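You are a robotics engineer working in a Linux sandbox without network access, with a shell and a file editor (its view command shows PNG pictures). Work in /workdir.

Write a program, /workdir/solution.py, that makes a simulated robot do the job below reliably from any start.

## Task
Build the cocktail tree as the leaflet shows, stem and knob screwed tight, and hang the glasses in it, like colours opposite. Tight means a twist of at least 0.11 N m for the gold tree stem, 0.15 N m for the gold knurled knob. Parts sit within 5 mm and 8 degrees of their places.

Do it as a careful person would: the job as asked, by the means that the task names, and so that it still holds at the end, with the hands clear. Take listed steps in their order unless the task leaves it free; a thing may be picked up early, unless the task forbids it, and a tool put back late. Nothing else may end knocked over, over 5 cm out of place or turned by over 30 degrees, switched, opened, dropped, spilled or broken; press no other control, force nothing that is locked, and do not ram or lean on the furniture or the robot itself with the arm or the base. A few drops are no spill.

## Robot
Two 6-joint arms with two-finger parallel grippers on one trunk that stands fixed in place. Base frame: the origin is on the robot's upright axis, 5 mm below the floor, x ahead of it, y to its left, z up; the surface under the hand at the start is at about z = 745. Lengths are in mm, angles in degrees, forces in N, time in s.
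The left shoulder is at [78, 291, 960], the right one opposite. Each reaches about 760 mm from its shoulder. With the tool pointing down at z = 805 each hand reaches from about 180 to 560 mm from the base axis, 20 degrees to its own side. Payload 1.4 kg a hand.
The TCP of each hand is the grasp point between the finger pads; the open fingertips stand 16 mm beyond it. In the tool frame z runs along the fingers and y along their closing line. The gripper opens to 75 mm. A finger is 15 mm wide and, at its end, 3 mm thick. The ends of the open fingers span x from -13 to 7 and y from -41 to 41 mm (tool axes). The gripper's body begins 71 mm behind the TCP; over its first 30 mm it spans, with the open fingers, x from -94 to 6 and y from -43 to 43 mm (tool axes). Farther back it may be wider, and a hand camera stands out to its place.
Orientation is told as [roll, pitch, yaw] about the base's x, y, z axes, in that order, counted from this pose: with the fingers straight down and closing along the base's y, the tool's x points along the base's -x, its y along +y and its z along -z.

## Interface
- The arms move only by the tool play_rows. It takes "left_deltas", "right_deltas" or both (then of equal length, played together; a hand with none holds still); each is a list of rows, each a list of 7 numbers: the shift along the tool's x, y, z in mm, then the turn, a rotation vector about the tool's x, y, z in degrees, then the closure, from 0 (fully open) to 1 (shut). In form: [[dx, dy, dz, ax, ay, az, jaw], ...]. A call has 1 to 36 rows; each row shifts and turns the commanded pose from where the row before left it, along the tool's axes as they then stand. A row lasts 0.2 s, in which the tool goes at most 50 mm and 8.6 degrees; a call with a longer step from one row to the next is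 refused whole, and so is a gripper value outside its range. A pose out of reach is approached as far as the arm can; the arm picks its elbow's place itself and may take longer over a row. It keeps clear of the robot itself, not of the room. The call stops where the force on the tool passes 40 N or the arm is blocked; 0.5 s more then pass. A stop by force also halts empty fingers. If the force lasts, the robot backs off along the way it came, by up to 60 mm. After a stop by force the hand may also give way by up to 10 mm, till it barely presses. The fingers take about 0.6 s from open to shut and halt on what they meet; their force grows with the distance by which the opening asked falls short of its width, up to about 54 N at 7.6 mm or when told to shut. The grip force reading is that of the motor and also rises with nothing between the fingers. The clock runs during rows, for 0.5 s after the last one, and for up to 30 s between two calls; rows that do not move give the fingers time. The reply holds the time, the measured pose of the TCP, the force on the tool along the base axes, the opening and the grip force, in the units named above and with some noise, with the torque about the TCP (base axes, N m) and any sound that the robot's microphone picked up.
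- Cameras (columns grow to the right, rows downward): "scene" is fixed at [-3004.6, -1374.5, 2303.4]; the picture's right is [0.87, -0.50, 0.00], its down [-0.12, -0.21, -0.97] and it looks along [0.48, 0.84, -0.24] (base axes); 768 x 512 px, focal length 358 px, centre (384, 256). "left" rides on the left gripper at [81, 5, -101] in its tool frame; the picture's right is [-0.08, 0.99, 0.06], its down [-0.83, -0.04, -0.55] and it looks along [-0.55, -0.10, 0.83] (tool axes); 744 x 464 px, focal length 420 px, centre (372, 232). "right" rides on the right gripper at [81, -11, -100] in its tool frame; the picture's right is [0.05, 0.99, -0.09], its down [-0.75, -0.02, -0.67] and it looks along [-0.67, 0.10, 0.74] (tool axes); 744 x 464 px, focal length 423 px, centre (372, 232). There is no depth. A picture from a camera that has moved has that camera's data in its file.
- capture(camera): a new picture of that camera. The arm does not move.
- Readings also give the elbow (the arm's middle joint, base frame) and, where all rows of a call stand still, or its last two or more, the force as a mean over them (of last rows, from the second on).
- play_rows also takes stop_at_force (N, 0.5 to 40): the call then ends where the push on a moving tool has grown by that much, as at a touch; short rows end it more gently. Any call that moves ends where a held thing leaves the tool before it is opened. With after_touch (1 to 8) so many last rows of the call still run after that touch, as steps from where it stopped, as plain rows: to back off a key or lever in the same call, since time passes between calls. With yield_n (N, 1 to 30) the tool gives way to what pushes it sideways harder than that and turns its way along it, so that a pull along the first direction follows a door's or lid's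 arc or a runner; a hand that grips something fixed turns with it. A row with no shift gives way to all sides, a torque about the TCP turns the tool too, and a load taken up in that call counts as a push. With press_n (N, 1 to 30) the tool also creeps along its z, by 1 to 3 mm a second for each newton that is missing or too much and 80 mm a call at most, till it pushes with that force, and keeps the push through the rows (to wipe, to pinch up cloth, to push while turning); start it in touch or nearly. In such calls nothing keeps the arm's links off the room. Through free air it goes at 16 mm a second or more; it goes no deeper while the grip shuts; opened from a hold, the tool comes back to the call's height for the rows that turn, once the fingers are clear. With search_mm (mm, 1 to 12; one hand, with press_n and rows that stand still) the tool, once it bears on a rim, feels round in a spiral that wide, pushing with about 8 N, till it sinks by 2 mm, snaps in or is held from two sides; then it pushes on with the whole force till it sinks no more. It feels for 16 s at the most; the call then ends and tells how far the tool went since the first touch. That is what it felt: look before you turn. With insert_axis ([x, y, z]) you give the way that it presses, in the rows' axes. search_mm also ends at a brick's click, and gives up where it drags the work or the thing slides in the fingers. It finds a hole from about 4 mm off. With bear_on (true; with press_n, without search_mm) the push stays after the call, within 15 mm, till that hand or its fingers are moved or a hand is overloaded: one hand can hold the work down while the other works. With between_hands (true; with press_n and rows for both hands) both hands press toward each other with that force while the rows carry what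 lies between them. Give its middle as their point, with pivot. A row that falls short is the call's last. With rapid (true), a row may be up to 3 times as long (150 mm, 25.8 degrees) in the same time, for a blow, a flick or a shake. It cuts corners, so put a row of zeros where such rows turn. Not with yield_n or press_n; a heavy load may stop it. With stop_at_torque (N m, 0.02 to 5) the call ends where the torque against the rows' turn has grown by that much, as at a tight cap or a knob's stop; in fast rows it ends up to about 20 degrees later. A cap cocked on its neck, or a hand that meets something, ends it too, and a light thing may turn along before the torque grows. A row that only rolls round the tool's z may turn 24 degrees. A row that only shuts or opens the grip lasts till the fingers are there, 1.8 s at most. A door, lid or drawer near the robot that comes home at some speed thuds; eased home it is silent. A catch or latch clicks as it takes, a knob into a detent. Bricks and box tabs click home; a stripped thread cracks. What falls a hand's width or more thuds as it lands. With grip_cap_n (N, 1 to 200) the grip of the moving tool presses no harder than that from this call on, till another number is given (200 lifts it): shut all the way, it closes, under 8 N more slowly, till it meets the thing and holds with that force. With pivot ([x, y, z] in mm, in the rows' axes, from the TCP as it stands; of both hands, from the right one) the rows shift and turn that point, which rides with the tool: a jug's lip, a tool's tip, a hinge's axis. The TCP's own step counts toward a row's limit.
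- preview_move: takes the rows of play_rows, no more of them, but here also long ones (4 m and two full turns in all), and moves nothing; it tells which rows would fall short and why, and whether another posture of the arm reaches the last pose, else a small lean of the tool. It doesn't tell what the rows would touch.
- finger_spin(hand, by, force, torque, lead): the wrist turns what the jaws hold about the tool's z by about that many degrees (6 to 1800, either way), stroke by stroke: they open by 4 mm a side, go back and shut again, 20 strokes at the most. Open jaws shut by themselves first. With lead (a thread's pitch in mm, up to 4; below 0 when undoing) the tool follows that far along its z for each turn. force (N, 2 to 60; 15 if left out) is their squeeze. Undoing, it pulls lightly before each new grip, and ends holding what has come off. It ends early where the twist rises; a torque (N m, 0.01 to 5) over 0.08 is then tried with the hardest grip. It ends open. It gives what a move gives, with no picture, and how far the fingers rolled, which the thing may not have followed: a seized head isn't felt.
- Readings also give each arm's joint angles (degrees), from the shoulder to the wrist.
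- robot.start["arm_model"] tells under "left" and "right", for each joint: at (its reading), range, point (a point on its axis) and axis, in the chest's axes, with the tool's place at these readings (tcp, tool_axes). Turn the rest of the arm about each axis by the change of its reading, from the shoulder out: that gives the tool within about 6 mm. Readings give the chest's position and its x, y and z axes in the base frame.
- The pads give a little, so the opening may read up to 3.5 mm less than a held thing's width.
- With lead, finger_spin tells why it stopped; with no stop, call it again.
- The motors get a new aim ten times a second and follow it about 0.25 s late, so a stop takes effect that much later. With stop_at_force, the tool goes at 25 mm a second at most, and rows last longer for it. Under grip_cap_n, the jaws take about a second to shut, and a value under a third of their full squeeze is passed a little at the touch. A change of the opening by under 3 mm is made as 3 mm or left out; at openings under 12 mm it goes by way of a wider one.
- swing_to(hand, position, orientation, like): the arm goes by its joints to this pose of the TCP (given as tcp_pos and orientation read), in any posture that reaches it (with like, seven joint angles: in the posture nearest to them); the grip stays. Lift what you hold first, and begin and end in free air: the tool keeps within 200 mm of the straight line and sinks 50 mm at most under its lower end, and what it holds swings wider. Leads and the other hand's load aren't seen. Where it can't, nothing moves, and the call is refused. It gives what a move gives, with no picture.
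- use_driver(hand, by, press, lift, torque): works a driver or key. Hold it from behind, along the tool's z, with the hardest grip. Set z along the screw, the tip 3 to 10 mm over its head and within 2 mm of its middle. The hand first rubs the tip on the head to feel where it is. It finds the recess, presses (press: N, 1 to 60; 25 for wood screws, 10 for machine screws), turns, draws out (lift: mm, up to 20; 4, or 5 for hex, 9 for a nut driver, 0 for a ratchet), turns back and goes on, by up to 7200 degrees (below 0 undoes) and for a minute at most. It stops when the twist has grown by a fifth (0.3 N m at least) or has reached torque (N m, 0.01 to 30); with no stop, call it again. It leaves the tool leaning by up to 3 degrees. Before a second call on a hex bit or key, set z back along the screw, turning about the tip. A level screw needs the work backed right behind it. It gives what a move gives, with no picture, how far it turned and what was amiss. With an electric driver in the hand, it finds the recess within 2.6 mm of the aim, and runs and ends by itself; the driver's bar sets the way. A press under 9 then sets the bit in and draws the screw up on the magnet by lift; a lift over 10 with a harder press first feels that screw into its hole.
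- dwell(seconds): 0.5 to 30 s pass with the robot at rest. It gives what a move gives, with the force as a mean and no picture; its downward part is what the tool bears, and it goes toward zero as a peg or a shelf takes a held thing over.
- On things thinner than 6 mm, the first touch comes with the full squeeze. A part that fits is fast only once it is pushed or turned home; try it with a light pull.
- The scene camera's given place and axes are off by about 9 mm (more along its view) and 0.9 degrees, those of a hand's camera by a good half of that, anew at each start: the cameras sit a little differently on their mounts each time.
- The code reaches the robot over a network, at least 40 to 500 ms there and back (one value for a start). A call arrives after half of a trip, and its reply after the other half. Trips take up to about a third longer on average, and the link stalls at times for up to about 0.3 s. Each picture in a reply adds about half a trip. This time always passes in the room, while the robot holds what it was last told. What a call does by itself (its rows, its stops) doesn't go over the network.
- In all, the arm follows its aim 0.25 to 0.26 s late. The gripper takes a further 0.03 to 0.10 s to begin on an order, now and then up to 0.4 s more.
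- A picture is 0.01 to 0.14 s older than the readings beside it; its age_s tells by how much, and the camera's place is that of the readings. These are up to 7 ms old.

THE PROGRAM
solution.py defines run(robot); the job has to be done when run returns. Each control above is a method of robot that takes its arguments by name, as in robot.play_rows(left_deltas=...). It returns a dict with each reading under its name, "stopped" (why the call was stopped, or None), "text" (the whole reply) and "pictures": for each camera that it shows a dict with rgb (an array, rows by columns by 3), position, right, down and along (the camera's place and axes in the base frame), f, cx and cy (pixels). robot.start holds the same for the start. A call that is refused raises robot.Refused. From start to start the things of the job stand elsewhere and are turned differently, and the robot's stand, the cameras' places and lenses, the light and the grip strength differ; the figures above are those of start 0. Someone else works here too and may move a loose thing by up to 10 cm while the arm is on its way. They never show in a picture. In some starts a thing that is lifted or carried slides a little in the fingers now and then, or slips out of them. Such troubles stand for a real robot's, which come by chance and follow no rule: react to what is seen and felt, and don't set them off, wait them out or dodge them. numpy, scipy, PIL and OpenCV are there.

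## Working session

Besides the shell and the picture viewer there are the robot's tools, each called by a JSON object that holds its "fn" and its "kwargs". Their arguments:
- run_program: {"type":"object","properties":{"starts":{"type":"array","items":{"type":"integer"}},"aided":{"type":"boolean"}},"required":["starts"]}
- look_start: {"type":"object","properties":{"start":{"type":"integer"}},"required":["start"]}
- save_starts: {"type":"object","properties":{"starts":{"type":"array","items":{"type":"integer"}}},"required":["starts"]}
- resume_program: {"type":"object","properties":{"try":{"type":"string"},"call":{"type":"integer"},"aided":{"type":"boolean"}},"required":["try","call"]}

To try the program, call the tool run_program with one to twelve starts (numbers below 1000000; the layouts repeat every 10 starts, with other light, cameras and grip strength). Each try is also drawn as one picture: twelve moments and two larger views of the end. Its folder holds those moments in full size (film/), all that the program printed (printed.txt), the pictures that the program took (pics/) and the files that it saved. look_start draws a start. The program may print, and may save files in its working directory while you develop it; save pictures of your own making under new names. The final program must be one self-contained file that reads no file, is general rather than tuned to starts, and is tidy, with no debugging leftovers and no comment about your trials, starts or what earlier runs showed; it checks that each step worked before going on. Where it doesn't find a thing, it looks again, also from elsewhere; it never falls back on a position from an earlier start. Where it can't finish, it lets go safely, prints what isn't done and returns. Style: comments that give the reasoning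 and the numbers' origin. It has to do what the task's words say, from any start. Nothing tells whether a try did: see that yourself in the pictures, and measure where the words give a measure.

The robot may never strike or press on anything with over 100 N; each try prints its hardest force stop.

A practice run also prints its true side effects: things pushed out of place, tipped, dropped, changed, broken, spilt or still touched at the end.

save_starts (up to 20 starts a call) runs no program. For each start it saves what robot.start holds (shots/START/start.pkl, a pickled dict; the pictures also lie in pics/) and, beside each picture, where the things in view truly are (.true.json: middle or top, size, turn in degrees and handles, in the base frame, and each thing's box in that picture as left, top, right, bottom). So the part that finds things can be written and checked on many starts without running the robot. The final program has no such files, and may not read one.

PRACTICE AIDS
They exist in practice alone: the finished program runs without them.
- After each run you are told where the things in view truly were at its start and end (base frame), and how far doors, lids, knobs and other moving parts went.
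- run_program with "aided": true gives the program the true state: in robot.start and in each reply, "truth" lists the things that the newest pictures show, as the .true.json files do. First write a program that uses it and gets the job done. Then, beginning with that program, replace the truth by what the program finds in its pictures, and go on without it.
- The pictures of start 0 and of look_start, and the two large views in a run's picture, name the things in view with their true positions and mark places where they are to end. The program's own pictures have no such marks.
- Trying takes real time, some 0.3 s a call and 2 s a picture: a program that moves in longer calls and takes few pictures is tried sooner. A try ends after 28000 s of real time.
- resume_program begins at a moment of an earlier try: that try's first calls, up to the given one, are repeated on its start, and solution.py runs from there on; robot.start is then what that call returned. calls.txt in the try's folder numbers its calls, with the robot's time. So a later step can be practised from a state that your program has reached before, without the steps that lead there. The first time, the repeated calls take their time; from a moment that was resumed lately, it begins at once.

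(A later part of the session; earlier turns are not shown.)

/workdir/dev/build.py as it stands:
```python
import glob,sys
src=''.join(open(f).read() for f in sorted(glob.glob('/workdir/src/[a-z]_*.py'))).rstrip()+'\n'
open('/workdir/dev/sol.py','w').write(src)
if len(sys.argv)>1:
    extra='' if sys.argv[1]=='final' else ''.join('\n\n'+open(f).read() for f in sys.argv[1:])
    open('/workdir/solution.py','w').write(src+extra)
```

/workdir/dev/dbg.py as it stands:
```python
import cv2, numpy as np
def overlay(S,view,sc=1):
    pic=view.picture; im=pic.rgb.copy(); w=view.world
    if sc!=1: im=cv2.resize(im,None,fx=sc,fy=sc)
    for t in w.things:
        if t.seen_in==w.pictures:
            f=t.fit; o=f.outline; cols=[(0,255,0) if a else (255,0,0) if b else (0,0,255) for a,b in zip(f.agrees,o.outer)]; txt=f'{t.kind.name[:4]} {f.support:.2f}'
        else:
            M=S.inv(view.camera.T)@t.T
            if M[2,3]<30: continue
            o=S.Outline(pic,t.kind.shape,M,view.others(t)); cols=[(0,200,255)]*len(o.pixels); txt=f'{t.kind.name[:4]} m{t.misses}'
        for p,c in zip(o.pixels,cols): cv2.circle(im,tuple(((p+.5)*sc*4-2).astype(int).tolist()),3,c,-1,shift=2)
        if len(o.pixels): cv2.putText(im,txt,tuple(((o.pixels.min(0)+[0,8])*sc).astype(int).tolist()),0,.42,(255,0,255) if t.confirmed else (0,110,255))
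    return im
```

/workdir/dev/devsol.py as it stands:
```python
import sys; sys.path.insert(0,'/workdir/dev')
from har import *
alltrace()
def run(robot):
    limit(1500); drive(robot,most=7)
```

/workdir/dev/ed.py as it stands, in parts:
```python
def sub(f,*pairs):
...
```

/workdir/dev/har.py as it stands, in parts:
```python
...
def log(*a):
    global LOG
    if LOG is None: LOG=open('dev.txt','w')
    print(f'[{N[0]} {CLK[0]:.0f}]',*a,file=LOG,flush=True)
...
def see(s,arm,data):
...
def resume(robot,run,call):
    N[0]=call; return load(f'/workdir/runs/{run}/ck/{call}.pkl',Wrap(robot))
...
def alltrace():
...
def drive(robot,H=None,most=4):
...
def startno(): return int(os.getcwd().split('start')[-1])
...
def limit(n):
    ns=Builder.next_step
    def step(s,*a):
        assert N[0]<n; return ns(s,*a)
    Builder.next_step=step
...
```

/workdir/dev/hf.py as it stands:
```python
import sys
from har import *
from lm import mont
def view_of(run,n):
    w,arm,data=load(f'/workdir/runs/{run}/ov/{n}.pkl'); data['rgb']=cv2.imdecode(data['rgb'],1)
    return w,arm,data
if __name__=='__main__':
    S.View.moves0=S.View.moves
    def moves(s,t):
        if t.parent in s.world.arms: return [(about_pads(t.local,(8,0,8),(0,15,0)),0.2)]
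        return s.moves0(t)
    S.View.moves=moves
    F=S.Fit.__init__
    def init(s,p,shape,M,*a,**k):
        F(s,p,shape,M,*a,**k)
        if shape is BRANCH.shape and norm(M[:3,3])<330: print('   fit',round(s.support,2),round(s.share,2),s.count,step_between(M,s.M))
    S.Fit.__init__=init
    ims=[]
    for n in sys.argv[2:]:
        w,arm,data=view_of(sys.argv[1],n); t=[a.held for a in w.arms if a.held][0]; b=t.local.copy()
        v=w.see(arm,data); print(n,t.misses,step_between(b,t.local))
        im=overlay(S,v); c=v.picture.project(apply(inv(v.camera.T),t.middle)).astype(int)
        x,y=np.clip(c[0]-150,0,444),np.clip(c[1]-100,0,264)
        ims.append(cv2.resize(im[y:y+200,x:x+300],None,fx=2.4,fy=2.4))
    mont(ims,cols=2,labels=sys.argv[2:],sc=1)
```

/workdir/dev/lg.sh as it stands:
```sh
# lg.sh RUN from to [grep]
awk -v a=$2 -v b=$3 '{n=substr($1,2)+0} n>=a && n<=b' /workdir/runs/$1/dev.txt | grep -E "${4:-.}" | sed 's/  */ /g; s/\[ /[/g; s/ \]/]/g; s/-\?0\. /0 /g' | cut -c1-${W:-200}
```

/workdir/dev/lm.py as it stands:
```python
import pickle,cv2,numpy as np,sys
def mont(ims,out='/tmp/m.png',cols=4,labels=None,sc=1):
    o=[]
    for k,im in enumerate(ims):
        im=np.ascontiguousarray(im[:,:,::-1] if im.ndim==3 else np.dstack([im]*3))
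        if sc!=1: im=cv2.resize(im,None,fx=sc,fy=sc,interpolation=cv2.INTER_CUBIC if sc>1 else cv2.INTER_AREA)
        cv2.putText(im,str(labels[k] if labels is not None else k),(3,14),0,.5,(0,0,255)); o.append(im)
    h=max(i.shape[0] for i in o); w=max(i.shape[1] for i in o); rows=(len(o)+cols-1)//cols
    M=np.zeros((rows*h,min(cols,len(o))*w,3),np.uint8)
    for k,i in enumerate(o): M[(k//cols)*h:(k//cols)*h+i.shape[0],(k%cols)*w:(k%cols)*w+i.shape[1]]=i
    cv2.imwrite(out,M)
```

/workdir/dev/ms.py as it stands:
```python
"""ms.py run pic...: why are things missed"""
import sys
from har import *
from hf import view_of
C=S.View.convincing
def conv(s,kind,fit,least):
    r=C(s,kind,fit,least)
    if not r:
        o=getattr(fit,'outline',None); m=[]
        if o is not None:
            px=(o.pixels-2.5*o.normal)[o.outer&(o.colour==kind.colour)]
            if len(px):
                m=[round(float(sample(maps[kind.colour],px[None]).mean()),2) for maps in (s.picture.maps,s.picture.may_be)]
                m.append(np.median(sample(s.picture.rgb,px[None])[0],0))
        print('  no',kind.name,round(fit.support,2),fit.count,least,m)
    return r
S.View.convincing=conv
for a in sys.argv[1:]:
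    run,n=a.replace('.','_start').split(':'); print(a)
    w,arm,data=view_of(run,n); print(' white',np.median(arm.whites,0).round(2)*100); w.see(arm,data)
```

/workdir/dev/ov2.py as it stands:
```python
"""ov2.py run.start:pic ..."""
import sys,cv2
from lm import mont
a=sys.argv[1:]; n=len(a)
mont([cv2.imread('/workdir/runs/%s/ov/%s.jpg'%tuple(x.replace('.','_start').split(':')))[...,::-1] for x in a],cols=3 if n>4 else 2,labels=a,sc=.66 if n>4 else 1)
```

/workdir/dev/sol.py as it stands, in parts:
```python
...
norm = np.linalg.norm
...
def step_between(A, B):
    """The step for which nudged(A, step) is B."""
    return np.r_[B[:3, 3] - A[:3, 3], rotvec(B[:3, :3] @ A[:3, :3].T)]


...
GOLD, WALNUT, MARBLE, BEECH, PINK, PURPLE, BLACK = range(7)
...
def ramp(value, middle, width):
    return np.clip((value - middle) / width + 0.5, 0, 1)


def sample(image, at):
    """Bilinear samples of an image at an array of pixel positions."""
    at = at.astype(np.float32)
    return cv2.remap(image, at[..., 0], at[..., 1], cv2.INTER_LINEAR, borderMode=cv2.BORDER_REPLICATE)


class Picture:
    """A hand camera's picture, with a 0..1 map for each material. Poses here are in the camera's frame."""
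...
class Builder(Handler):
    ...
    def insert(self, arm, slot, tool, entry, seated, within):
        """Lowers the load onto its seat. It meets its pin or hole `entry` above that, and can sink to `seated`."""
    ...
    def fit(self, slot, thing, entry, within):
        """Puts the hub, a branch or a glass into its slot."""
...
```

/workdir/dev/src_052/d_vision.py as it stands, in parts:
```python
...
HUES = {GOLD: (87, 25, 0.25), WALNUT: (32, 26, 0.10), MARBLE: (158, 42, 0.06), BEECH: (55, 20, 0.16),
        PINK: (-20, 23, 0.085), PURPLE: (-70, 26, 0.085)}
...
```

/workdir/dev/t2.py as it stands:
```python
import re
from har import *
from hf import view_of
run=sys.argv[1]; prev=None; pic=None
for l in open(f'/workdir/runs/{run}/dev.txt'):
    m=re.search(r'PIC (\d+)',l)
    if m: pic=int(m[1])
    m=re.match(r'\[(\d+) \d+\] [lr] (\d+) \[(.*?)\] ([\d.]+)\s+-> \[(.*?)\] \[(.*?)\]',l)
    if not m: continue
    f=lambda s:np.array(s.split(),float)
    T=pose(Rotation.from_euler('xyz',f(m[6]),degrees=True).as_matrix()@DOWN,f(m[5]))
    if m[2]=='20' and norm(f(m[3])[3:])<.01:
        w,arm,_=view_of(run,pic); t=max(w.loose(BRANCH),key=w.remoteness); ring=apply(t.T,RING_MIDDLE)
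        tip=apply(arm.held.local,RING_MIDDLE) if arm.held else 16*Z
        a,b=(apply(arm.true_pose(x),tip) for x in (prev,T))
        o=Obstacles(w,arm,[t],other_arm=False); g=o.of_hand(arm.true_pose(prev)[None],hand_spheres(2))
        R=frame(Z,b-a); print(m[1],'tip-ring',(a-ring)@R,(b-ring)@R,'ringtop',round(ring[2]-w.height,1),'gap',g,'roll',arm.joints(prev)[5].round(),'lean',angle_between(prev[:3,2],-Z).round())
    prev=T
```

```bash
cd /workdir/dev; python3 ms.py 053.165:87 053.165:89 053.165:90; python3 ov2.py 053.165:87 053.165:88 053.165:89 053.165:90
```

```text
053.165:87
 white [ 5. -8.]
  no branch 0.43 62 0.55 [0.25, 0.25, array([81., 57., 40.])]
  no pink glass 0.07 5 0.42 [0.5, 0.5, array([91. , 59. , 67.5])]
053.165:89
 white [ 5. -8.]
  no branch 0.36 31 0.42 [0.2, 0.2, array([91., 67., 48.])]
  no hub 0.74 40 0.42 [0.15, 0.3, array([29., 24., 29.])]
  no branch 0.76 100 0.42 [0.22, 0.22, array([107.5,  79. ,  51.5])]
  no branch 0.71 112 0.42 [0.3, 0.3, array([120.,  88.,  61.])]
  no knob 0.19 4 0.42 [0.25, 0.25, array([75., 54., 34.])]
  no hub 0.74 40 0.42 [0.15, 0.3, array([29., 24., 29.])]
  no branch 0.76 100 0.42 [0.22, 0.22, array([108. ,  79. ,  51.5])]
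  no branch 0.71 112 0.42 [0.29, 0.29, array([120.,  88.,  61.])]
  no knob 0.24 5 0.42 [0.24, 0.24, array([75., 54., 34.])]
053.165:90
 white [1. 4.]
  no hub 0.39 34 0.42 [0.56, 0.69, array([90. , 74.5, 64.5])]
  no hub 0.41 36 0.42 [0.56, 0.69, array([90. , 74.5, 64.5])]
```

View /tmp/m.png

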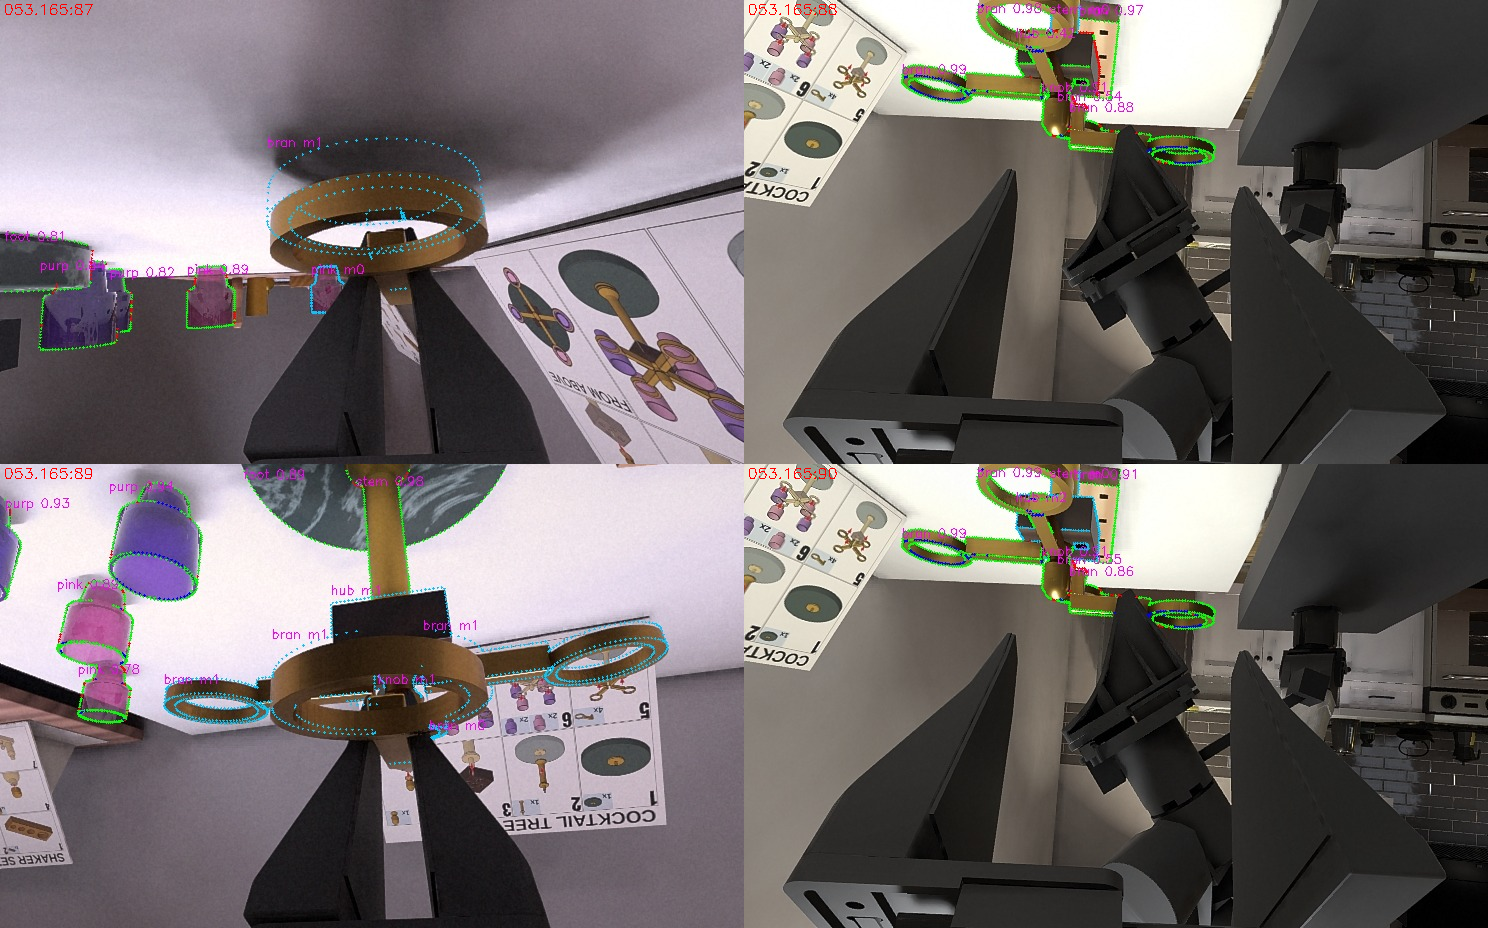

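```bash
cd /workdir/dev; cat > ab.py <<'EOF'
"""A/B test of a change in Picture on stored pictures"""
import sys,glob,random,collections
from har import *
from hf import view_of
PI=S.Picture.__init__
def new(s,data,whites,gamma=1):
    PI(s,data,whites,gamma)
    sm=cv2.GaussianBlur(s.rgb.astype(np.float32),(0,0),.9); r,g,b=cv2.split(sm); w=np.median(whites,0)
    c,h=cv2.cartToPolar(np.log((r+6)/(g+6))-float(w[0]),np.log((g+6)/(b+6))-float(w[1]),angleInDegrees=True)
    dark=ramp(-s.bright/float(np.percentile(s.bright[::6,::6],90)),-0.6,0.2)
    s.may_be[GOLD]=np.maximum(s.may_be[GOLD],.7*dark*ramp(20-abs(h-67),0,8)*ramp(c,.38,.15))
if __name__=='__main__':
    random.seed(int(sys.argv[1])); fs=[f for f in glob.glob('/workdir/runs/0[45]*/ov/*.pkl') if '107' not in f and f[14:17]>'042']
    fs=random.sample(fs,int(sys.argv[2]))+random.sample(glob.glob('/workdir/runs/053_start165/ov/*.pkl'),30); C=collections.Counter()
    for f in fs:
        run,n=f.split('/')[3],f.split('/')[-1][:-4]; res=[]
        for init in (PI,new):
            S.Picture.__init__=init; w,arm,data=view_of(run,n); ts=list(w.things); w.see(arm,data)
            res.append([(t.seen_in==w.pictures,t.fit.support if t.seen_in==w.pictures else 0,t.local) for t in ts]+[len(w.things)])
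        key='165' if '165' in run else 'all'
        if res[0][-1]!=res[1][-1]: print(run,n,'count',res[0][-1],res[1][-1])
        for t,a,b in zip(ts,*res):
            if t.kind.colour!=GOLD: continue
            C[key,a[0],b[0]]+=1; d=norm(step_between(a[2],b[2]))
            if key=='all' and (a[0]!=b[0] or a[0] and d>1.5): print(run,n,t.kind.name,'table' if t.parent is w.table else 'held' if t.parent in w.arms else 'tree',round(a[1],2),round(b[1],2),round(d,1))
    print(sorted(C.items()))
EOF
(timeout 560 python3 ab.py 1 250 > /tmp/a1.txt 2>&1 &) ; timeout 560 python3 ab.py 2 250 > /tmp/a2.txt 2>&1; sleep 10; cat /tmp/a1.txt /tmp/a2.txt
```

```text
045_start117 150 knob tree 0.47 0 0.0
051_start138 23 branch held 0 0.55 1.8
051_start132 85 branch held 0.77 0.66 4.5
046_start162 2 branch table 0 0.83 3.8
046_start169 11 branch held 0 0.75 1.8
[(('165', False, False), 115), (('165', False, True), 27), (('165', True, True), 92), (('all', False, False), 797), (('all', False, True), 3), (('all', True, False), 1), (('all', True, True), 612)]
051_start132 85 branch held 0.77 0.66 4.5
045_start115 113 knob tree 0 0.46 0.0
045_start115 91 knob held 0 0.8 0.8
045_start125 57 knob held 0.68 0.78 1.7
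045_start126 16 knob table 0 0.7 0.0
045_start117 150 knob tree 0.47 0 0.0
[(('165', False, False), 142), (('165', False, True), 34), (('165', True, False), 1), (('165', True, True), 104), (('all', False, False), 769), (('all', False, True), 3), (('all', True, False), 1), (('all', True, True), 586)]
```

```bash
cd /workdir/dev; cat > e1.py <<'EOF'
from ed import sub
sub('d_', ('''        # Glossy walnut and marble can look''', '''        # Shadows change brightness'''), '''        # Glossy walnut and marble can look plain dark grey, gold that mirrors a dark room looks brown, and glare
        # cannot be told from an overexposed table.
        plain = 1 - np.max([self.maps[colour] for colour in HUES if colour != BEECH], axis=0)
        shade = 1 - self.bright / float(np.percentile(self.bright[::6, ::6], 90))
        grey = plain * ramp(shade, 0.5, 0.2)
        brown = ramp(shade, 0.4, 0.2) * ramp(20 - abs(hue - 67), 0, 8) * ramp(self.chroma, 0.38, 0.15)
        self.may_be = dict(self.maps)
        for colour, alike in ((WALNUT, grey), (MARBLE, grey), (GOLD, np.maximum(brown, ramp(dimmest, 244, 12)))):
            self.may_be[colour] = np.maximum(self.maps[colour], 0.7 * alike)
''')
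EOF
python3 e1.py; sed -n 40,60p ../src/d_vision.py; python3 build.py; python3 smoke.py; awk 'length>120{print FILENAME": "FNR": "length}' ../src/*.py; for d in ../runs/0[45]*/dev.txt; do a=$(grep -c "HELD" $d); b=$(grep -c "HELD [a-z]*\[[^]]*\] unseen" $d); [ $a -gt 20 ] && echo -n "${d:8:12}:$b/$a "; done
cat > ../solution.py <<'EOF'
import sys; sys.path.insert(0,'/workdir/dev')
from har import *
alltrace()
def run(robot):
    s=startno(); H=resume(robot,*{162:('046_start162',179),172:('046_start172',208),202:('053_start202',198)}[s]); limit(N[0]+130); drive(robot,H,most=3)
EOF
```

```text
        for colour, (middle, half, least) in HUES.items():
            off = abs(abs(hue - (middle + 180) % 360) - 180)
            self.maps[colour] = ramp(half - off, 0, 8) * ramp(self.chroma, least, least)
        self.maps[BEECH] *= ramp(-self.chroma, -0.58, 0.1)  # it can be as yellow as gold, but is paler
        # A flat gold face that mirrors a lamp is whiter than the table, which is what any wide white patch shows.
        dimmest = cv2.min(red, cv2.min(green, blue))
        table = max(np.percentile(dimmest[::6, ::6], 92), cv2.erode(dimmest[::6, ::6], np.ones((8, 8))).max() - 8)
        glare = ramp(dimmest, max(212.0, float(table) + 22), 10)
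        self.maps[GOLD] = np.maximum(self.maps[GOLD], cv2.dilate(glare, np.ones((3, 3), np.uint8)))
        self.maps[BLACK] = ramp(-self.bright, -115, 130) * ramp(-self.chroma, -0.3, 0.2)
        # Glossy walnut and marble can look plain dark grey, gold that mirrors a dark room looks brown, and glare
        # cannot be told from an overexposed table.
        plain = 1 - np.max([self.maps[colour] for colour in HUES if colour != BEECH], axis=0)
        shade = 1 - self.bright / float(np.percentile(self.bright[::6, ::6], 90))
        grey = plain * ramp(shade, 0.5, 0.2)
        brown = ramp(shade, 0.4, 0.2) * ramp(20 - abs(hue - 67), 0, 8) * ramp(self.chroma, 0.38, 0.15)
        self.may_be = dict(self.maps)
        for colour, alike in ((WALNUT, grey), (MARBLE, grey), (GOLD, np.maximum(brown, ramp(dimmest, 244, 12)))):
            self.may_be[colour] = np.maximum(self.maps[colour], 0.7 * alike)
        # Shadows change brightness but not colour, so colour differences weigh more in locating an edge.
        self.tones = cv2.merge([(red + green + blue) / 3, 2 * (red - green), 2 * (green - blue)])
smoke 3
040_start100:1/55 040_start104:2/44 040_start106:0/44 041_start109:2/52 041_start112:5/56 041_start113:1/46 045_start115:3/61 045_start117:2/64 045_start125:7/45 045_start126:0/58 046_start127:0/61 046_start162:3/54 046_start169:2/51 046_start172:0/49 051_start132:3/54 051_start136:1/46 051_start138:4/94 053_start107:5/67 053_start140:1/54 053_start165:13/47 
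```

{"fn": "resume_program", "kwargs": {"try": "053_start202", "call": 198, "aided": true}}

```text
start 202: the program ran to its end; ended at 677 s after 226 calls; force stops 0; side effects: none; picture: runs/054_start202/film.png
truly, at the start (base frame, mm): marble tree foot middle [590.0, -507.0, 766.0], turned -148.0 degrees; walnut hub middle [453.0, -747.0, 758.0], turned -86.0 degrees; gold tree branch middle [842.0, -163.0, 766.0], turned 174.0 degrees; purple cordial glass middle [500.0, -670.0, 782.0], turned -30.0 degrees; gold tree branch middle [475.0, -224.0, 750.0], turned -144.0 degrees; pink cordial glass middle [344.0, -829.0, 782.0], turned -40.0 degrees; gold tree branch middle [438.0, -346.0, 750.0], turned -56.0 degrees; purple cordial glass middle [362.0, -637.0, 782.0], turned -18.0 degrees; gold tree branch middle [797.0, -448.0, 750.0], turned 9.0 degrees; pink cordial glass middle [295.0, -609.0, 782.0], turned 152.0 degrees; gold tree stem middle [270.0, -478.0, 764.0], turned 2.0 degrees; gold knurled knob middle [417.0, -485.0, 757.0], turned 29.0 degrees
truly, at the end (base frame, mm): marble tree foot middle [434.0, -411.0, 766.0], turned -162.0 degrees; walnut hub middle [453.0, -747.0, 758.0], turned -86.0 degrees; gold tree branch middle [516.0, -233.0, 764.0], turned 147.0 degrees; purple cordial glass middle [500.0, -670.0, 782.0], turned -30.0 degrees; gold tree branch middle [619.0, -322.0, 750.0], turned 120.0 degrees; pink cordial glass middle [344.0, -829.0, 782.0], turned -40.0 degrees; gold tree branch middle [276.0, -738.0, 750.0], turned 30.0 degrees; purple cordial glass middle [362.0, -637.0, 782.0], turned -18.0 degrees; gold tree branch middle [620.0, -122.0, 750.0], turned 29.0 degrees; pink cordial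 glass middle [295.0, -609.0, 782.0], turned 152.0 degrees; gold tree stem middle [434.0, -411.0, 853.0], turned -118.0 degrees; gold knurled knob middle [239.0, -681.0, 756.0], turned -60.0 degrees
291 Setback: the right arm was stopped on its way: stopped in row 4 (right hand): the held thing left the tool; the commanded pose is now the measured one.
[424] END 1 pics 88 cpu 27
```

```bash
cd /workdir/dev; W=190 bash lg.sh 054_start202 0 430 '>> (push|rake|draw|pick|put)|TROUBLE' | cut -c1-100; python3 t2.py 054_start202
```

```text
[200 318] >> push right branch[845.1 -158.5 768.3]
[218 348] >> push right branch[806.5 -177.4 768.5]
[232 376] >> pick right branch[780.9 -191.1 768.4] 
[244 389] >> put_down right stop[570.8 -218. 766.9][0.2 0 1.] 
[252 400] >> pick right stem[270.9 -478.4 765.2] 
[259 411] >> put_down right stop[620 -658. 766.8][0 1. -0.] 
[267 424] >> pick right stem[621. -580.3 765.3] 
[277 439] >> put_down right stop[240 -540 746.8][0 0 1.] 
[284 452] >> pick right stem[239.6 -541. 825.] 
[291 468] ## TROUBLE the right arm was stopped on its way: stopped in row 4 (right hand): the held t
[298 480] >> pick right stem[239.1 -540.2 824.6] 
212 tip-ring [ 1.4 -1.9 -8.1] [47.7 -1.9 -6.5] ringtop 38.6 gap [-2.] roll 90.0 lean 67.0
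226 tip-ring [-1.8  1.4 -5.9] [33.7  1.4 -8.1] ringtop 38.6 gap [5.] roll -90.0 lean 56.0
```

{"fn": "resume_program", "kwargs": {"try": "046_start172", "call": 208, "aided": true}}

```text
start 172: the program ran to its end; ended at 589 s after 137 calls; force stops 0; side effects: none; picture: runs/055_start172/film.png
truly, at the start (base frame, mm): marble tree foot middle [651.0, 516.0, 769.0], turned -103.0 degrees; walnut hub middle [724.0, 250.0, 762.0], turned -41.0 degrees; purple cordial glass middle [703.0, 337.0, 786.0], turned 15.0 degrees; gold tree branch middle [370.0, 635.0, 754.0], turned -99.0 degrees; pink cordial glass middle [705.0, 115.0, 786.0], turned 4.0 degrees; gold tree branch middle [430.0, 522.0, 754.0], turned -11.0 degrees; purple cordial glass middle [581.0, 263.0, 786.0], turned 27.0 degrees; gold tree branch middle [756.0, 705.0, 754.0], turned 54.0 degrees; pink cordial glass middle [515.0, 235.0, 786.0], turned -163.0 degrees; gold tree stem middle [404.0, 310.0, 768.0], turned 47.0 degrees; gold knurled knob middle [513.0, 410.0, 760.0], turned 74.0 degrees
truly, at the end (base frame, mm): marble tree foot middle [428.0, 444.0, 769.0], turned -116.0 degrees; walnut hub middle [517.0, 161.0, 762.0], turned -180.0 degrees; gold tree branch middle [577.0, 926.0, 770.0], turned -134.0 degrees; purple cordial glass middle [703.0, 337.0, 786.0], turned 15.0 degrees; gold tree branch middle [678.0, 221.0, 754.0], turned -150.0 degrees; pink cordial glass middle [705.0, 115.0, 786.0], turned 4.0 degrees; gold tree branch middle [436.0, 199.0, 754.0], turned -90.0 degrees; purple cordial glass middle [581.0, 263.0, 786.0], turned 27.0 degrees; gold tree branch middle [380.0, 57.0, 754.0], turned 0.0 degrees; pink cordial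 glass middle [515.0, 235.0, 786.0], turned -163.0 degrees; gold tree stem middle [357.0, 217.0, 767.0], turned -163.0 degrees; gold knurled knob middle [617.0, 18.0, 760.0], turned -119.0 degrees; wooden muddler middle [427.0, -362.0, 811.0], turned -80.0 degrees; small bitters bottle middle [474.0, -441.0, 794.0], turned -93.0 degrees; gold jigger middle [470.0, -515.0, 786.0], turned -93.0 degrees; gold shaker tin middle [583.0, -349.0, 799.0], turned -137.0 degrees
[345] END 0 pics 81 cpu 41
```

```bash
cd /workdir/dev; cp devsol.py ../solution.py
```

```text
(no output)
```

{"fn": "run_program", "kwargs": {"starts": [12,172,168,145], "aided": true}}

```text
start 12: the program ran to its end; ended at 1697 s after 1083 calls; force stops 0; side effects: none; picture: runs/056_start12/film.png
truly, at the start (base frame, mm): marble tree foot middle [590.0, -507.0, 767.0], turned -148.0 degrees; walnut hub middle [453.0, -747.0, 759.0], turned -86.0 degrees; gold tree branch middle [842.0, -163.0, 767.0], turned 174.0 degrees; purple cordial glass middle [500.0, -670.0, 783.0], turned -30.0 degrees; gold tree branch middle [475.0, -224.0, 751.0], turned -144.0 degrees; pink cordial glass middle [344.0, -829.0, 783.0], turned -40.0 degrees; gold tree branch middle [438.0, -346.0, 751.0], turned -56.0 degrees; purple cordial glass middle [362.0, -637.0, 783.0], turned -18.0 degrees; gold tree branch middle [797.0, -448.0, 751.0], turned 9.0 degrees; pink cordial glass middle [295.0, -609.0, 783.0], turned 152.0 degrees; gold tree stem middle [270.0, -478.0, 765.0], turned 2.0 degrees; gold knurled knob middle [417.0, -485.0, 758.0], turned 29.0 degrees
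truly, at the end (base frame, mm): marble tree foot middle [428.0, -514.0, 767.0], turned -144.0 degrees; walnut hub middle [453.0, -747.0, 759.0], turned -86.0 degrees; gold tree branch middle [756.0, -209.0, 767.0], turned 153.0 degrees; purple cordial glass middle [374.0, -738.0, 783.0], turned -91.0 degrees; gold tree branch middle [554.0, -377.0, 751.0], turned 119.0 degrees; pink cordial glass middle [344.0, -829.0, 783.0], turned -40.0 degrees; gold tree branch middle [595.0, -299.0, 751.0], turned 150.0 degrees; purple cordial glass middle [455.0, -279.0, 783.0], turned -79.0 degrees; gold tree branch middle [634.0, -396.0, 751.0], turned -60.0 degrees; pink cordial glass middle [295.0, -609.0, 783.0], turned 152.0 degrees; gold tree stem middle [276.0, -736.0, 765.0], turned 120.0 degrees; gold knurled knob middle [234.0, -676.0, 758.0], turned 120.0 degrees
130 Setback: the right arm was stopped on its way: stopped in row 1 (right hand): the held thing left the tool; the commanded pose is now the measured one.
237 Setback: the branch cannot be taken as planned.
Not done: 1 x stem not in the tree; 1 x hub not in the tree; 1 x knob not in the tree; 4 x branch not in the tree; 4 x glass not in the tree.
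[1083] END 0 pics 262 cpu 161

start 172: the program ran to its end; ended at 1989 s after 1199 calls; force stops 0; side effects: none; picture: runs/056_start172/film.png
truly, at the start (base frame, mm): marble tree foot middle [651.0, 516.0, 769.0], turned -103.0 degrees; walnut hub middle [724.0, 250.0, 762.0], turned -41.0 degrees; purple cordial glass middle [703.0, 337.0, 786.0], turned 15.0 degrees; gold tree branch middle [370.0, 635.0, 754.0], turned -99.0 degrees; pink cordial glass middle [705.0, 115.0, 786.0], turned 4.0 degrees; gold tree branch middle [430.0, 522.0, 754.0], turned -11.0 degrees; purple cordial glass middle [581.0, 263.0, 786.0], turned 27.0 degrees; gold tree branch middle [756.0, 705.0, 754.0], turned 54.0 degrees; pink cordial glass middle [515.0, 235.0, 786.0], turned -163.0 degrees; gold tree stem middle [404.0, 310.0, 768.0], turned 47.0 degrees; gold knurled knob middle [513.0, 410.0, 760.0], turned 74.0 degrees
truly, at the end (base frame, mm): marble tree foot middle [441.0, 450.0, 769.0], turned -93.0 degrees; walnut hub middle [440.0, 450.0, 912.0], turned -23.0 degrees; gold tree branch middle [520.0, 899.0, 770.0], turned -97.0 degrees; purple cordial glass middle [702.0, 337.0, 786.0], turned 14.0 degrees; gold tree branch middle [504.0, 423.0, 921.0], turned -23.0 degrees; pink cordial glass middle [705.0, 115.0, 786.0], turned 4.0 degrees; gold tree branch middle [467.0, 514.0, 921.0], turned 67.0 degrees; purple cordial glass middle [582.0, 263.0, 786.0], turned 27.0 degrees; gold tree branch middle [413.0, 387.0, 921.0], turned -113.0 degrees; pink cordial glass middle [515.0, 235.0, 786.0], turned -163.0 degrees; gold tree stem middle [441.0, 450.0, 857.0], turned -125.0 degrees; gold knurled knob middle [441.0,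 450.0, 947.0], turned -74.0 degrees; beech branch rest middle [542.0, 819.0, 761.0], turned -93.0 degrees; wooden muddler middle [427.0, -362.0, 811.0], turned -80.0 degrees; small bitters bottle middle [474.0, -441.0, 794.0], turned -93.0 degrees; gold jigger middle [470.0, -515.0, 786.0], turned -93.0 degrees
683 Setback: the branch is out of reach.
1180 Setback: the branch is out of reach.
1183 Setback: the branch is out of reach.
1186 Setback: the branch is out of reach.
1189 Setback: the branch is out of reach.
1192 Setback: the branch is out of reach.
1195 Setback: the branch is out of reach.
1198 Setback: the branch is out of reach.
[1199] END 6 pics 237 cpu 195

start 168: the program ran to its end; ended at 2100 s after 1275 calls; force stops 0; side effects: none; picture: runs/056_start168/film.png
truly, at the start (base frame, mm): marble tree foot middle [664.0, 77.0, 766.0], turned -79.0 degrees; walnut hub middle [857.0, -115.0, 759.0], turned 60.0 degrees; gold tree branch middle [619.0, 423.0, 767.0], turned -150.0 degrees; purple cordial glass middle [693.0, -125.0, 783.0], turned -10.0 degrees; gold tree branch middle [766.0, 276.0, 751.0], turned 100.0 degrees; pink cordial glass middle [507.0, -111.0, 783.0], turned 68.0 degrees; gold tree branch middle [486.0, 217.0, 751.0], turned -88.0 degrees; purple cordial glass middle [834.0, -11.0, 783.0], turned 65.0 degrees; gold tree branch middle [659.0, 272.0, 767.0], turned 162.0 degrees; pink cordial glass middle [678.0, -272.0, 783.0], turned 55.0 degrees; gold tree stem middle [901.0, -302.0, 765.0], turned 142.0 degrees; gold knurled knob middle [488.0, 90.0, 757.0], turned -97.0 degrees; beech branch rest middle [624.0, 393.0, 758.0], turned -67.0 degrees
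truly, at the end (base frame, mm): marble tree foot middle [471.0, 193.0, 766.0], turned -21.0 degrees; walnut hub middle [471.0, 193.0, 909.0], turned 30.0 degrees; gold tree branch middle [411.0, 158.0, 918.0], turned -150.0 degrees; purple cordial glass middle [522.0, 106.0, 942.0], turned -22.0 degrees; gold tree branch middle [532.0, 227.0, 918.0], turned 30.0 degrees; pink cordial glass middle [384.0, 143.0, 943.0], turned -170.0 degrees; gold tree branch middle [506.0, 133.0, 918.0], turned -60.0 degrees; purple cordial glass middle [422.0, 281.0, 942.0], turned -11.0 degrees; gold tree branch middle [437.0, 253.0, 918.0], turned 120.0 degrees; pink cordial glass middle [560.0, 243.0, 942.0], turned -35.0 degrees; gold tree stem middle [471.0, 193.0, 854.0], turned 6.0 degrees; gold knurled knob middle [471.0, 193.0, 944.0], turned -112.0 degrees
205 Setback: the left arm was stopped on its way: stopped in row 4 (left hand): the held thing left the tool; the commanded pose is now the measured one.
228 Setback: the left arm was stopped on its way: stopped in row 4 (left hand): the held thing left the tool; the commanded pose is now the measured one.
335 Setback: the right arm was stopped on its way: stopped in row 7 (right hand): the held thing left the tool; the commanded pose is now the measured one.
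The tree is built and the glasses hang in it.
[1275] END 11 pics 271 cpu 289

start 145: the program ran to its end; ended at 1610 s after 899 calls; force stops 0; side effects: none; picture: runs/056_start145/film.png
truly, at the start (base frame, mm): marble tree foot middle [560.0, 167.0, 769.0], turned 57.0 degrees; walnut hub middle [762.0, -198.0, 761.0], turned -116.0 degrees; gold tree branch middle [436.0, 346.0, 753.0], turned -79.0 degrees; purple cordial glass middle [474.0, -169.0, 785.0], turned 148.0 degrees; gold tree branch middle [577.0, 593.0, 753.0], turned -2.0 degrees; pink cordial glass middle [593.0, -183.0, 785.0], turned -149.0 degrees; gold tree branch middle [733.0, 369.0, 753.0], turned 22.0 degrees; purple cordial glass middle [519.0, -43.0, 785.0], turned -118.0 degrees; gold tree branch middle [774.0, 213.0, 753.0], turned 103.0 degrees; pink cordial glass middle [739.0, -332.0, 785.0], turned 149.0 degrees; gold tree stem middle [451.0, -299.0, 767.0], turned 144.0 degrees; gold knurled knob middle [744.0, 22.0, 760.0], turned -180.0 degrees; wooden muddler middle [511.0, -695.0, 811.0], turned -75.0 degrees; small bitters bottle middle [461.0, -812.0, 793.0], turned -94.0 degrees
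truly, at the end (base frame, mm): marble tree foot middle [425.0, 187.0, 769.0], turned 58.0 degrees; walnut hub middle [425.0, 186.0, 912.0], turned -152.0 degrees; purple cordial glass middle [472.0, 98.0, 945.0], turned 95.0 degrees; gold tree branch middle [393.0, 248.0, 920.0], turned 118.0 degrees; pink cordial glass middle [515.0, 234.0, 945.0], turned -91.0 degrees; gold tree branch middle [458.0, 125.0, 920.0], turned -62.0 degrees; purple cordial glass middle [378.0, 275.0, 945.0], turned -57.0 degrees; gold tree branch middle [364.0, 154.0, 920.0], turned -152.0 degrees; pink cordial glass middle [337.0, 140.0, 945.0], turned -108.0 degrees; gold knurled knob middle [425.0, 187.0, 947.0], turned 30.0 degrees; beech branch rest middle [573.0, 417.0, 760.0], turned -103.0 degrees
68 Setback: the branch is not where it was.
The tree is built and the glasses hang in it.
[899] END 11 pics 177 cpu 271
```

```bash
cd /workdir/dev; W=190 bash lg.sh 056_start12 0 1100 '>> (push|rake|draw|pick|put|lay)|TROUBLE' | cut -c1-60 | sed 's/right//; s/>> //; s/\.[0-9]*//g' | tr '\n' ' ' | cut -c1-4200; echo; python3 t2.py 056_start12
```

```text
[62 120] pick  stem[272 -478 762]  [71 132] put_down  stop[212 -779 763][0 0 - [78 144] pick  knob[422 -485 755]  [85 156] put_down  stop[220 -691 755][0 0  [93 170] draw_foot [114 205] draw_foot [130 232] ## TROUBLE the  arm was stopped on its way: s [131 235] pick  purple glass[366 -638 782]  [143 251] put_down  stop[360 -320 745][0 0 1]  [153 265] pick  purple glass[506 -673 782]  [163 280] put_down  stop[600 -420 745][0 0 1]  [174 296] pick  purple glass[602 -420 781]  [182 308] put_down  stop[380 -740 745][0 0 1]  [192 322] pick  branch[805 -449 750]  [199 335] put_down  stop[615 -356 765][0 -0 [211 354] push  branch[848 -162 767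] [223 381] push  branch[817 -174 767] [235 411] pick  branch[787 -189 767]  [237 414] ## TROUBLE the branch cannot be taken as planned [ [244 427] push  branch[790 -191 764] [259 460] pick  branch[480 -225 751]  [270 473] put_down  stop[584 -423 766][-0 0 [279 490] pick  branch[442 -348 750]  [288 504] put_down  stop[643 -324 766][-0 0 [299 526] pick  branch[600 -299 751]  [310 539] put_down  stop[703 -75 766][-0 -0 [321 557] pick  purple glass[361 -319 783]  [331 573] put_down  stop[560 -220 745][0 0 1]  [340 587] pick  purple glass[559 -220 782]  [350 602] put_down  stop[460 -280 745][0 0 1]  [361 619] pick  purple glass[458 -279 782]  [371 633] put_down  stop[560 -220 745][0 0 1]  [382 653] pick  purple glass[559 -221 782]  [391 668] put_down  stop[460 -280 745][0 0 1]  [400 683] pick  purple glass[460 -279 782]  [411 697] put_down  stop[560 -220 745][0 0 1]  [422 717] pick  purple glass[560 -221 782]  [434 735] put_down  stop[460 -280 745][0 0 1]  [443 749] pick  purple glass[460 -280 782]  [451 760] put_down  stop[560 -220 745][0 0 1]  [461 782] pick  purple glass[558 -221 783]  [472 798] put_down  stop[460 -280 745][0 0 1]  [482 814] pick  purple glass[461 -281 782]  [493 828] put_down  stop[560 -220 745][0 0 1]  [503 848] pick  purple glass[558 -220 782]  [514 866] put_down  stop[460 -280 745][0 0 1]  [524 881] pick  purple glass[459 -280 782]  [532 893] put_down  stop[560 -220 745][0 0 1]  [542 914] pick  purple glass[560 -220 783]  [552 930] put_down  stop[460 -280 745][0 0 1]  [563 946] pick  purple glass[459 -281 783]  [574 961] put_down  stop[560 -220 745][0 0 1]  [586 984] pick  purple glass[559 -220 783]  [595 999] put_down  stop[460 -280 745][0 0 1]  [604 1013] pick  purple glass[460 -280 783]  [617 1030] put_down  stop[560 -220 745][0 0 1]  [628 1052] pick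  purple glass[560 -220 783]  [641 1071] put_down  stop[460 -280 746][0 0 1]  [650 1085] pick  branch[661 -99 751]  [661 1098] put_down  stop[643 -324 766][-0 0 [671 1115] pick  branch[600 -300 751]  [681 1128] put_down  stop[703 -75 766][-0 -0 [692 1144] pick  branch[659 -101 751]  [699 1153] put_down  stop[643 -324 766][-0 0 [708 1168] pick  branch[599 -299 751]  [719 1182] put_down  stop[703 -75 766][-0 -0 [730 1199] pick  branch[659 -101 751]  [739 1210] put_down  stop[643 -324 766][-0 0 [748 1225] pick  branch[600 -299 751]  [759 1240] put_down  stop[703 -75 766][-0 -0 [770 1256] pick  branch[659 -101 751]  [781 1269] put_down  stop[643 -324 766][-0 0 [790 1285] pick  branch[600 -299 751]  [800 1298] put_down  stop[703 -75 766][-0 -0 [811 1314] pick  branch[660 -101 751]  [822 1327] put_down  stop[643 -324 766][-0 0 [832 1343] pick  branch[602 -300 751]  [843 1356] put_down  stop[703 -75 766][-0 -0 [854 1373] pick  branch[659 -100 751]  [865 1386] put_down  stop[643 -324 766][-0 0 [874 1402] pick  branch[600 -299 751]  [884 1414] put_down  stop[703 -75 766][-0 -0 [896 1432] pick  branch[660 -102 751]  [904 1442] put_down  stop[643 -324 766][-0 0 [913 1458] pick  branch[600 -300 750]  [924 1472] put_down  stop[703 -75 766][-0 -0 [936 1489] pick  branch[660 -99 751]  [947 1502] put_down  stop[643 -324 766][-0 0 [956 1517] pick  branch[600 -300 751]  [966 1530] put_down  stop[703 -75 766][-0 -0 [977 1547] pick  branch[660 -100 751]  [987 1558] put_down  stop[643 -324 766][-0 0 [998 1576] pick  branch[599 -300 750]  [1010 1592] put_down  stop[703 -75 766][-0 - [1020 1607] pick  branch[660 -100 751]  [1033 1622] put_down  stop[643 -324 766][-0  [1044 1640] pick  branch[600 -300 751]  [1053 1652] put_down  stop[703 -75 766][-0

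217 tip-ring [ 4.7  0.7 -2.4] [51.1  0.7 -4. ] ringtop 38.3 gap [3.] roll 90.0 lean 67.0
229 tip-ring [ 2.   1.6 -9.4] [37.5  1.6 -9.3] ringtop 38.4 gap [1.7] roll -90.0 lean 56.0
253 tip-ring [ 2.9  0.4 -5.4] [38.1  0.4 -7.4] ringtop 35.5 gap [2.9] roll -90.0 lean 50.0
```

```bash
cd /workdir/dev; W=190 bash lg.sh 056_start172 0 700 '>> (push|rake|draw|pick|lay)|TROUBLE' | cut -c1-60 | sed 's/left//; s/>> //; s/\.[0-9]*//g' | tr '\n' ' ' | cut -c1-3000; echo; python3 t2.py 056_start172
```

```text
[88 168] pick  branch[435 525 751]  [104 189] pick  knob[518 412 757]  [123 219] draw_foot [142 246] draw_foot [165 274] pick  branch[371 639 751]  [181 298] pick  knob[524 319 757]  [197 324] pick  hub[729 253 758]  [214 352] pick  hub[381 642 758]  [233 383] push  branch[758 710 751] [249 428] push  branch[757 706 751] [264 463] pick  branch[713 652 751]  [286 496] pick  knob[418 723 758]  [305 529] push  branch[585 944 767] [320 556] rake_in  branch[585 943 767] [320 556] pick  branch[681 219 751]  [330 571] push  branch[584 943 767] [354 613] push  branch[577 935 767] [368 639] push  branch[575 935 767] [382 666] pick  branch[420 700 750]  [404 701] push  branch[578 936 767] [417 726] push  branch[579 934 767] [431 753] push  branch[578 935 767] [446 780] push  branch[578 936 767] [458 806] push  branch[578 935 767] [470 831] rake_in  branch[579 934 767] [470 831] pick  branch[679 197 751]  [481 847] push  branch[579 934 768] [508 895] rake_in  branch[578 935 768] [508 895] pick  branch[420 722 751]  [516 906] push  branch[577 932 767] [537 942] rake_in  branch[572 929 767] [537 942] pick  branch[420 702 751]  [545 953] push  branch[569 924 767] [566 990] rake_in  branch[569 926 767] [566 990] pick  branch[422 702 751]  [574 1001] push  branch[562 920 767] [598 1038] rake_in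  branch[568 925 767] [598 1038] pick  branch[420 702 751]  [607 1050] push  branch[568 925 767] [619 1070] push  branch[553 918 767] [641 1104] push  branch[553 913 767] [654 1131] push  branch[540 911 768] [669 1158] push  branch[531 908 768] [683 1185] ## TROUBLE the branch is out of reach ['draw_near [684 1188] pick  stem[353 277 764]  [700 1211] pick right stem[380 59 765]  

243 tip-ring [ 78.3 290.7   2.3] [161.8 290.7 -22. ] ringtop 37.9 gap [2.2] roll -90.0 lean 79.0
260 tip-ring [ 81.9 289.3   1.2] [157.6 289.3  -0.2] ringtop 37.9 gap [0.2] roll 90.0 lean 78.0
314 tip-ring [36.8  0.4 -2.7] [ 78.5   0.4 -13.2] ringtop 38.0 gap [0.1] roll 89.0 lean 78.0
340 tip-ring [ 0.6 -0.9 15.6] [35.8 -0.9 19.7] ringtop 38.1 gap [30.] roll 89.0 lean 63.0
362 tip-ring [50.2  4.6 -2.2] [88.9  4.6 -9.9] ringtop 38.1 gap [0.] roll 90.0 lean 78.0
376 tip-ring [54.  -5.9 -3.2] [ 95.   -5.9 -15. ] ringtop 38.1 gap [4.3] roll 89.0 lean 78.0
411 tip-ring [56.  -2.3 -0.3] [ 97.4  -2.3 -12.3] ringtop 38.1 gap [1.5] roll -91.0 lean 78.0
425 tip-ring [16.5  1.2  2.9] [58.2  1.2 -8.6] ringtop 38.2 gap [-0.5] roll 89.0 lean 78.0
440 tip-ring [48.5 -4.9 -0.9] [89.4 -4.9 -9.9] ringtop 38.2 gap [1.5] roll 90.0 lean 78.0
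452 tip-ring [52.2 -5.  -1.9] [ 91.5  -5.  -12. ] ringtop 38.2 gap [5.5] roll 89.0 lean 78.0
464 tip-ring [56.9 -3.8 -0.9] [ 97.   -3.8 -11.1] ringtop 38.2 gap [3.1] roll -91.0 lean 78.0
492 tip-ring [ 0.1  2.  15.5] [35.7  2.  21.1] ringtop 38.2 gap [30.] roll -90.0 lean 65.0
524 tip-ring [ 0.2 -1.3 16.4] [33.8 -1.3 22.2] ringtop 38.3 gap [30.] roll 90.0 lean 59.0
553 tip-ring [-3.   2.7 15.7] [29.8  2.7 21.1] ringtop 38.3 gap [30.] roll 90.0 lean 60.0
584 tip-ring [-14.1   5.9  14.5] [13.4  5.9 19.3] ringtop 38.4 gap [13.1] roll -90.0 lean 78.0
615 tip-ring [ 2.9 -3.9 15. ] [28.  -3.9 18.9] ringtop 38.4 gap [21.2] roll 90.0 lean 74.0
627 tip-ring [ 0.2 -2.6 17.9] [25.3 -2.6 21. ] ringtop 38.3 gap [30.] roll 89.0 lean 69.0
648 tip-ring [-0.4 -1.3 -2.7] [25.6 -1.3 -2. ] ringtop 38.2 gap [7.2] roll -90.0 lean 63.0
663 tip-ring [ 1.9 -1.6 -5.4] [28.1 -1.6 -3. ] ringtop 38.7 gap [5.6] roll -91.0 lean 61.0
677 tip-ring [-0.1 -0.4 -6.1] [25.1 -0.4 -4. ] ringtop 39.2 gap [5.4] roll 90.0 lean 57.0
```

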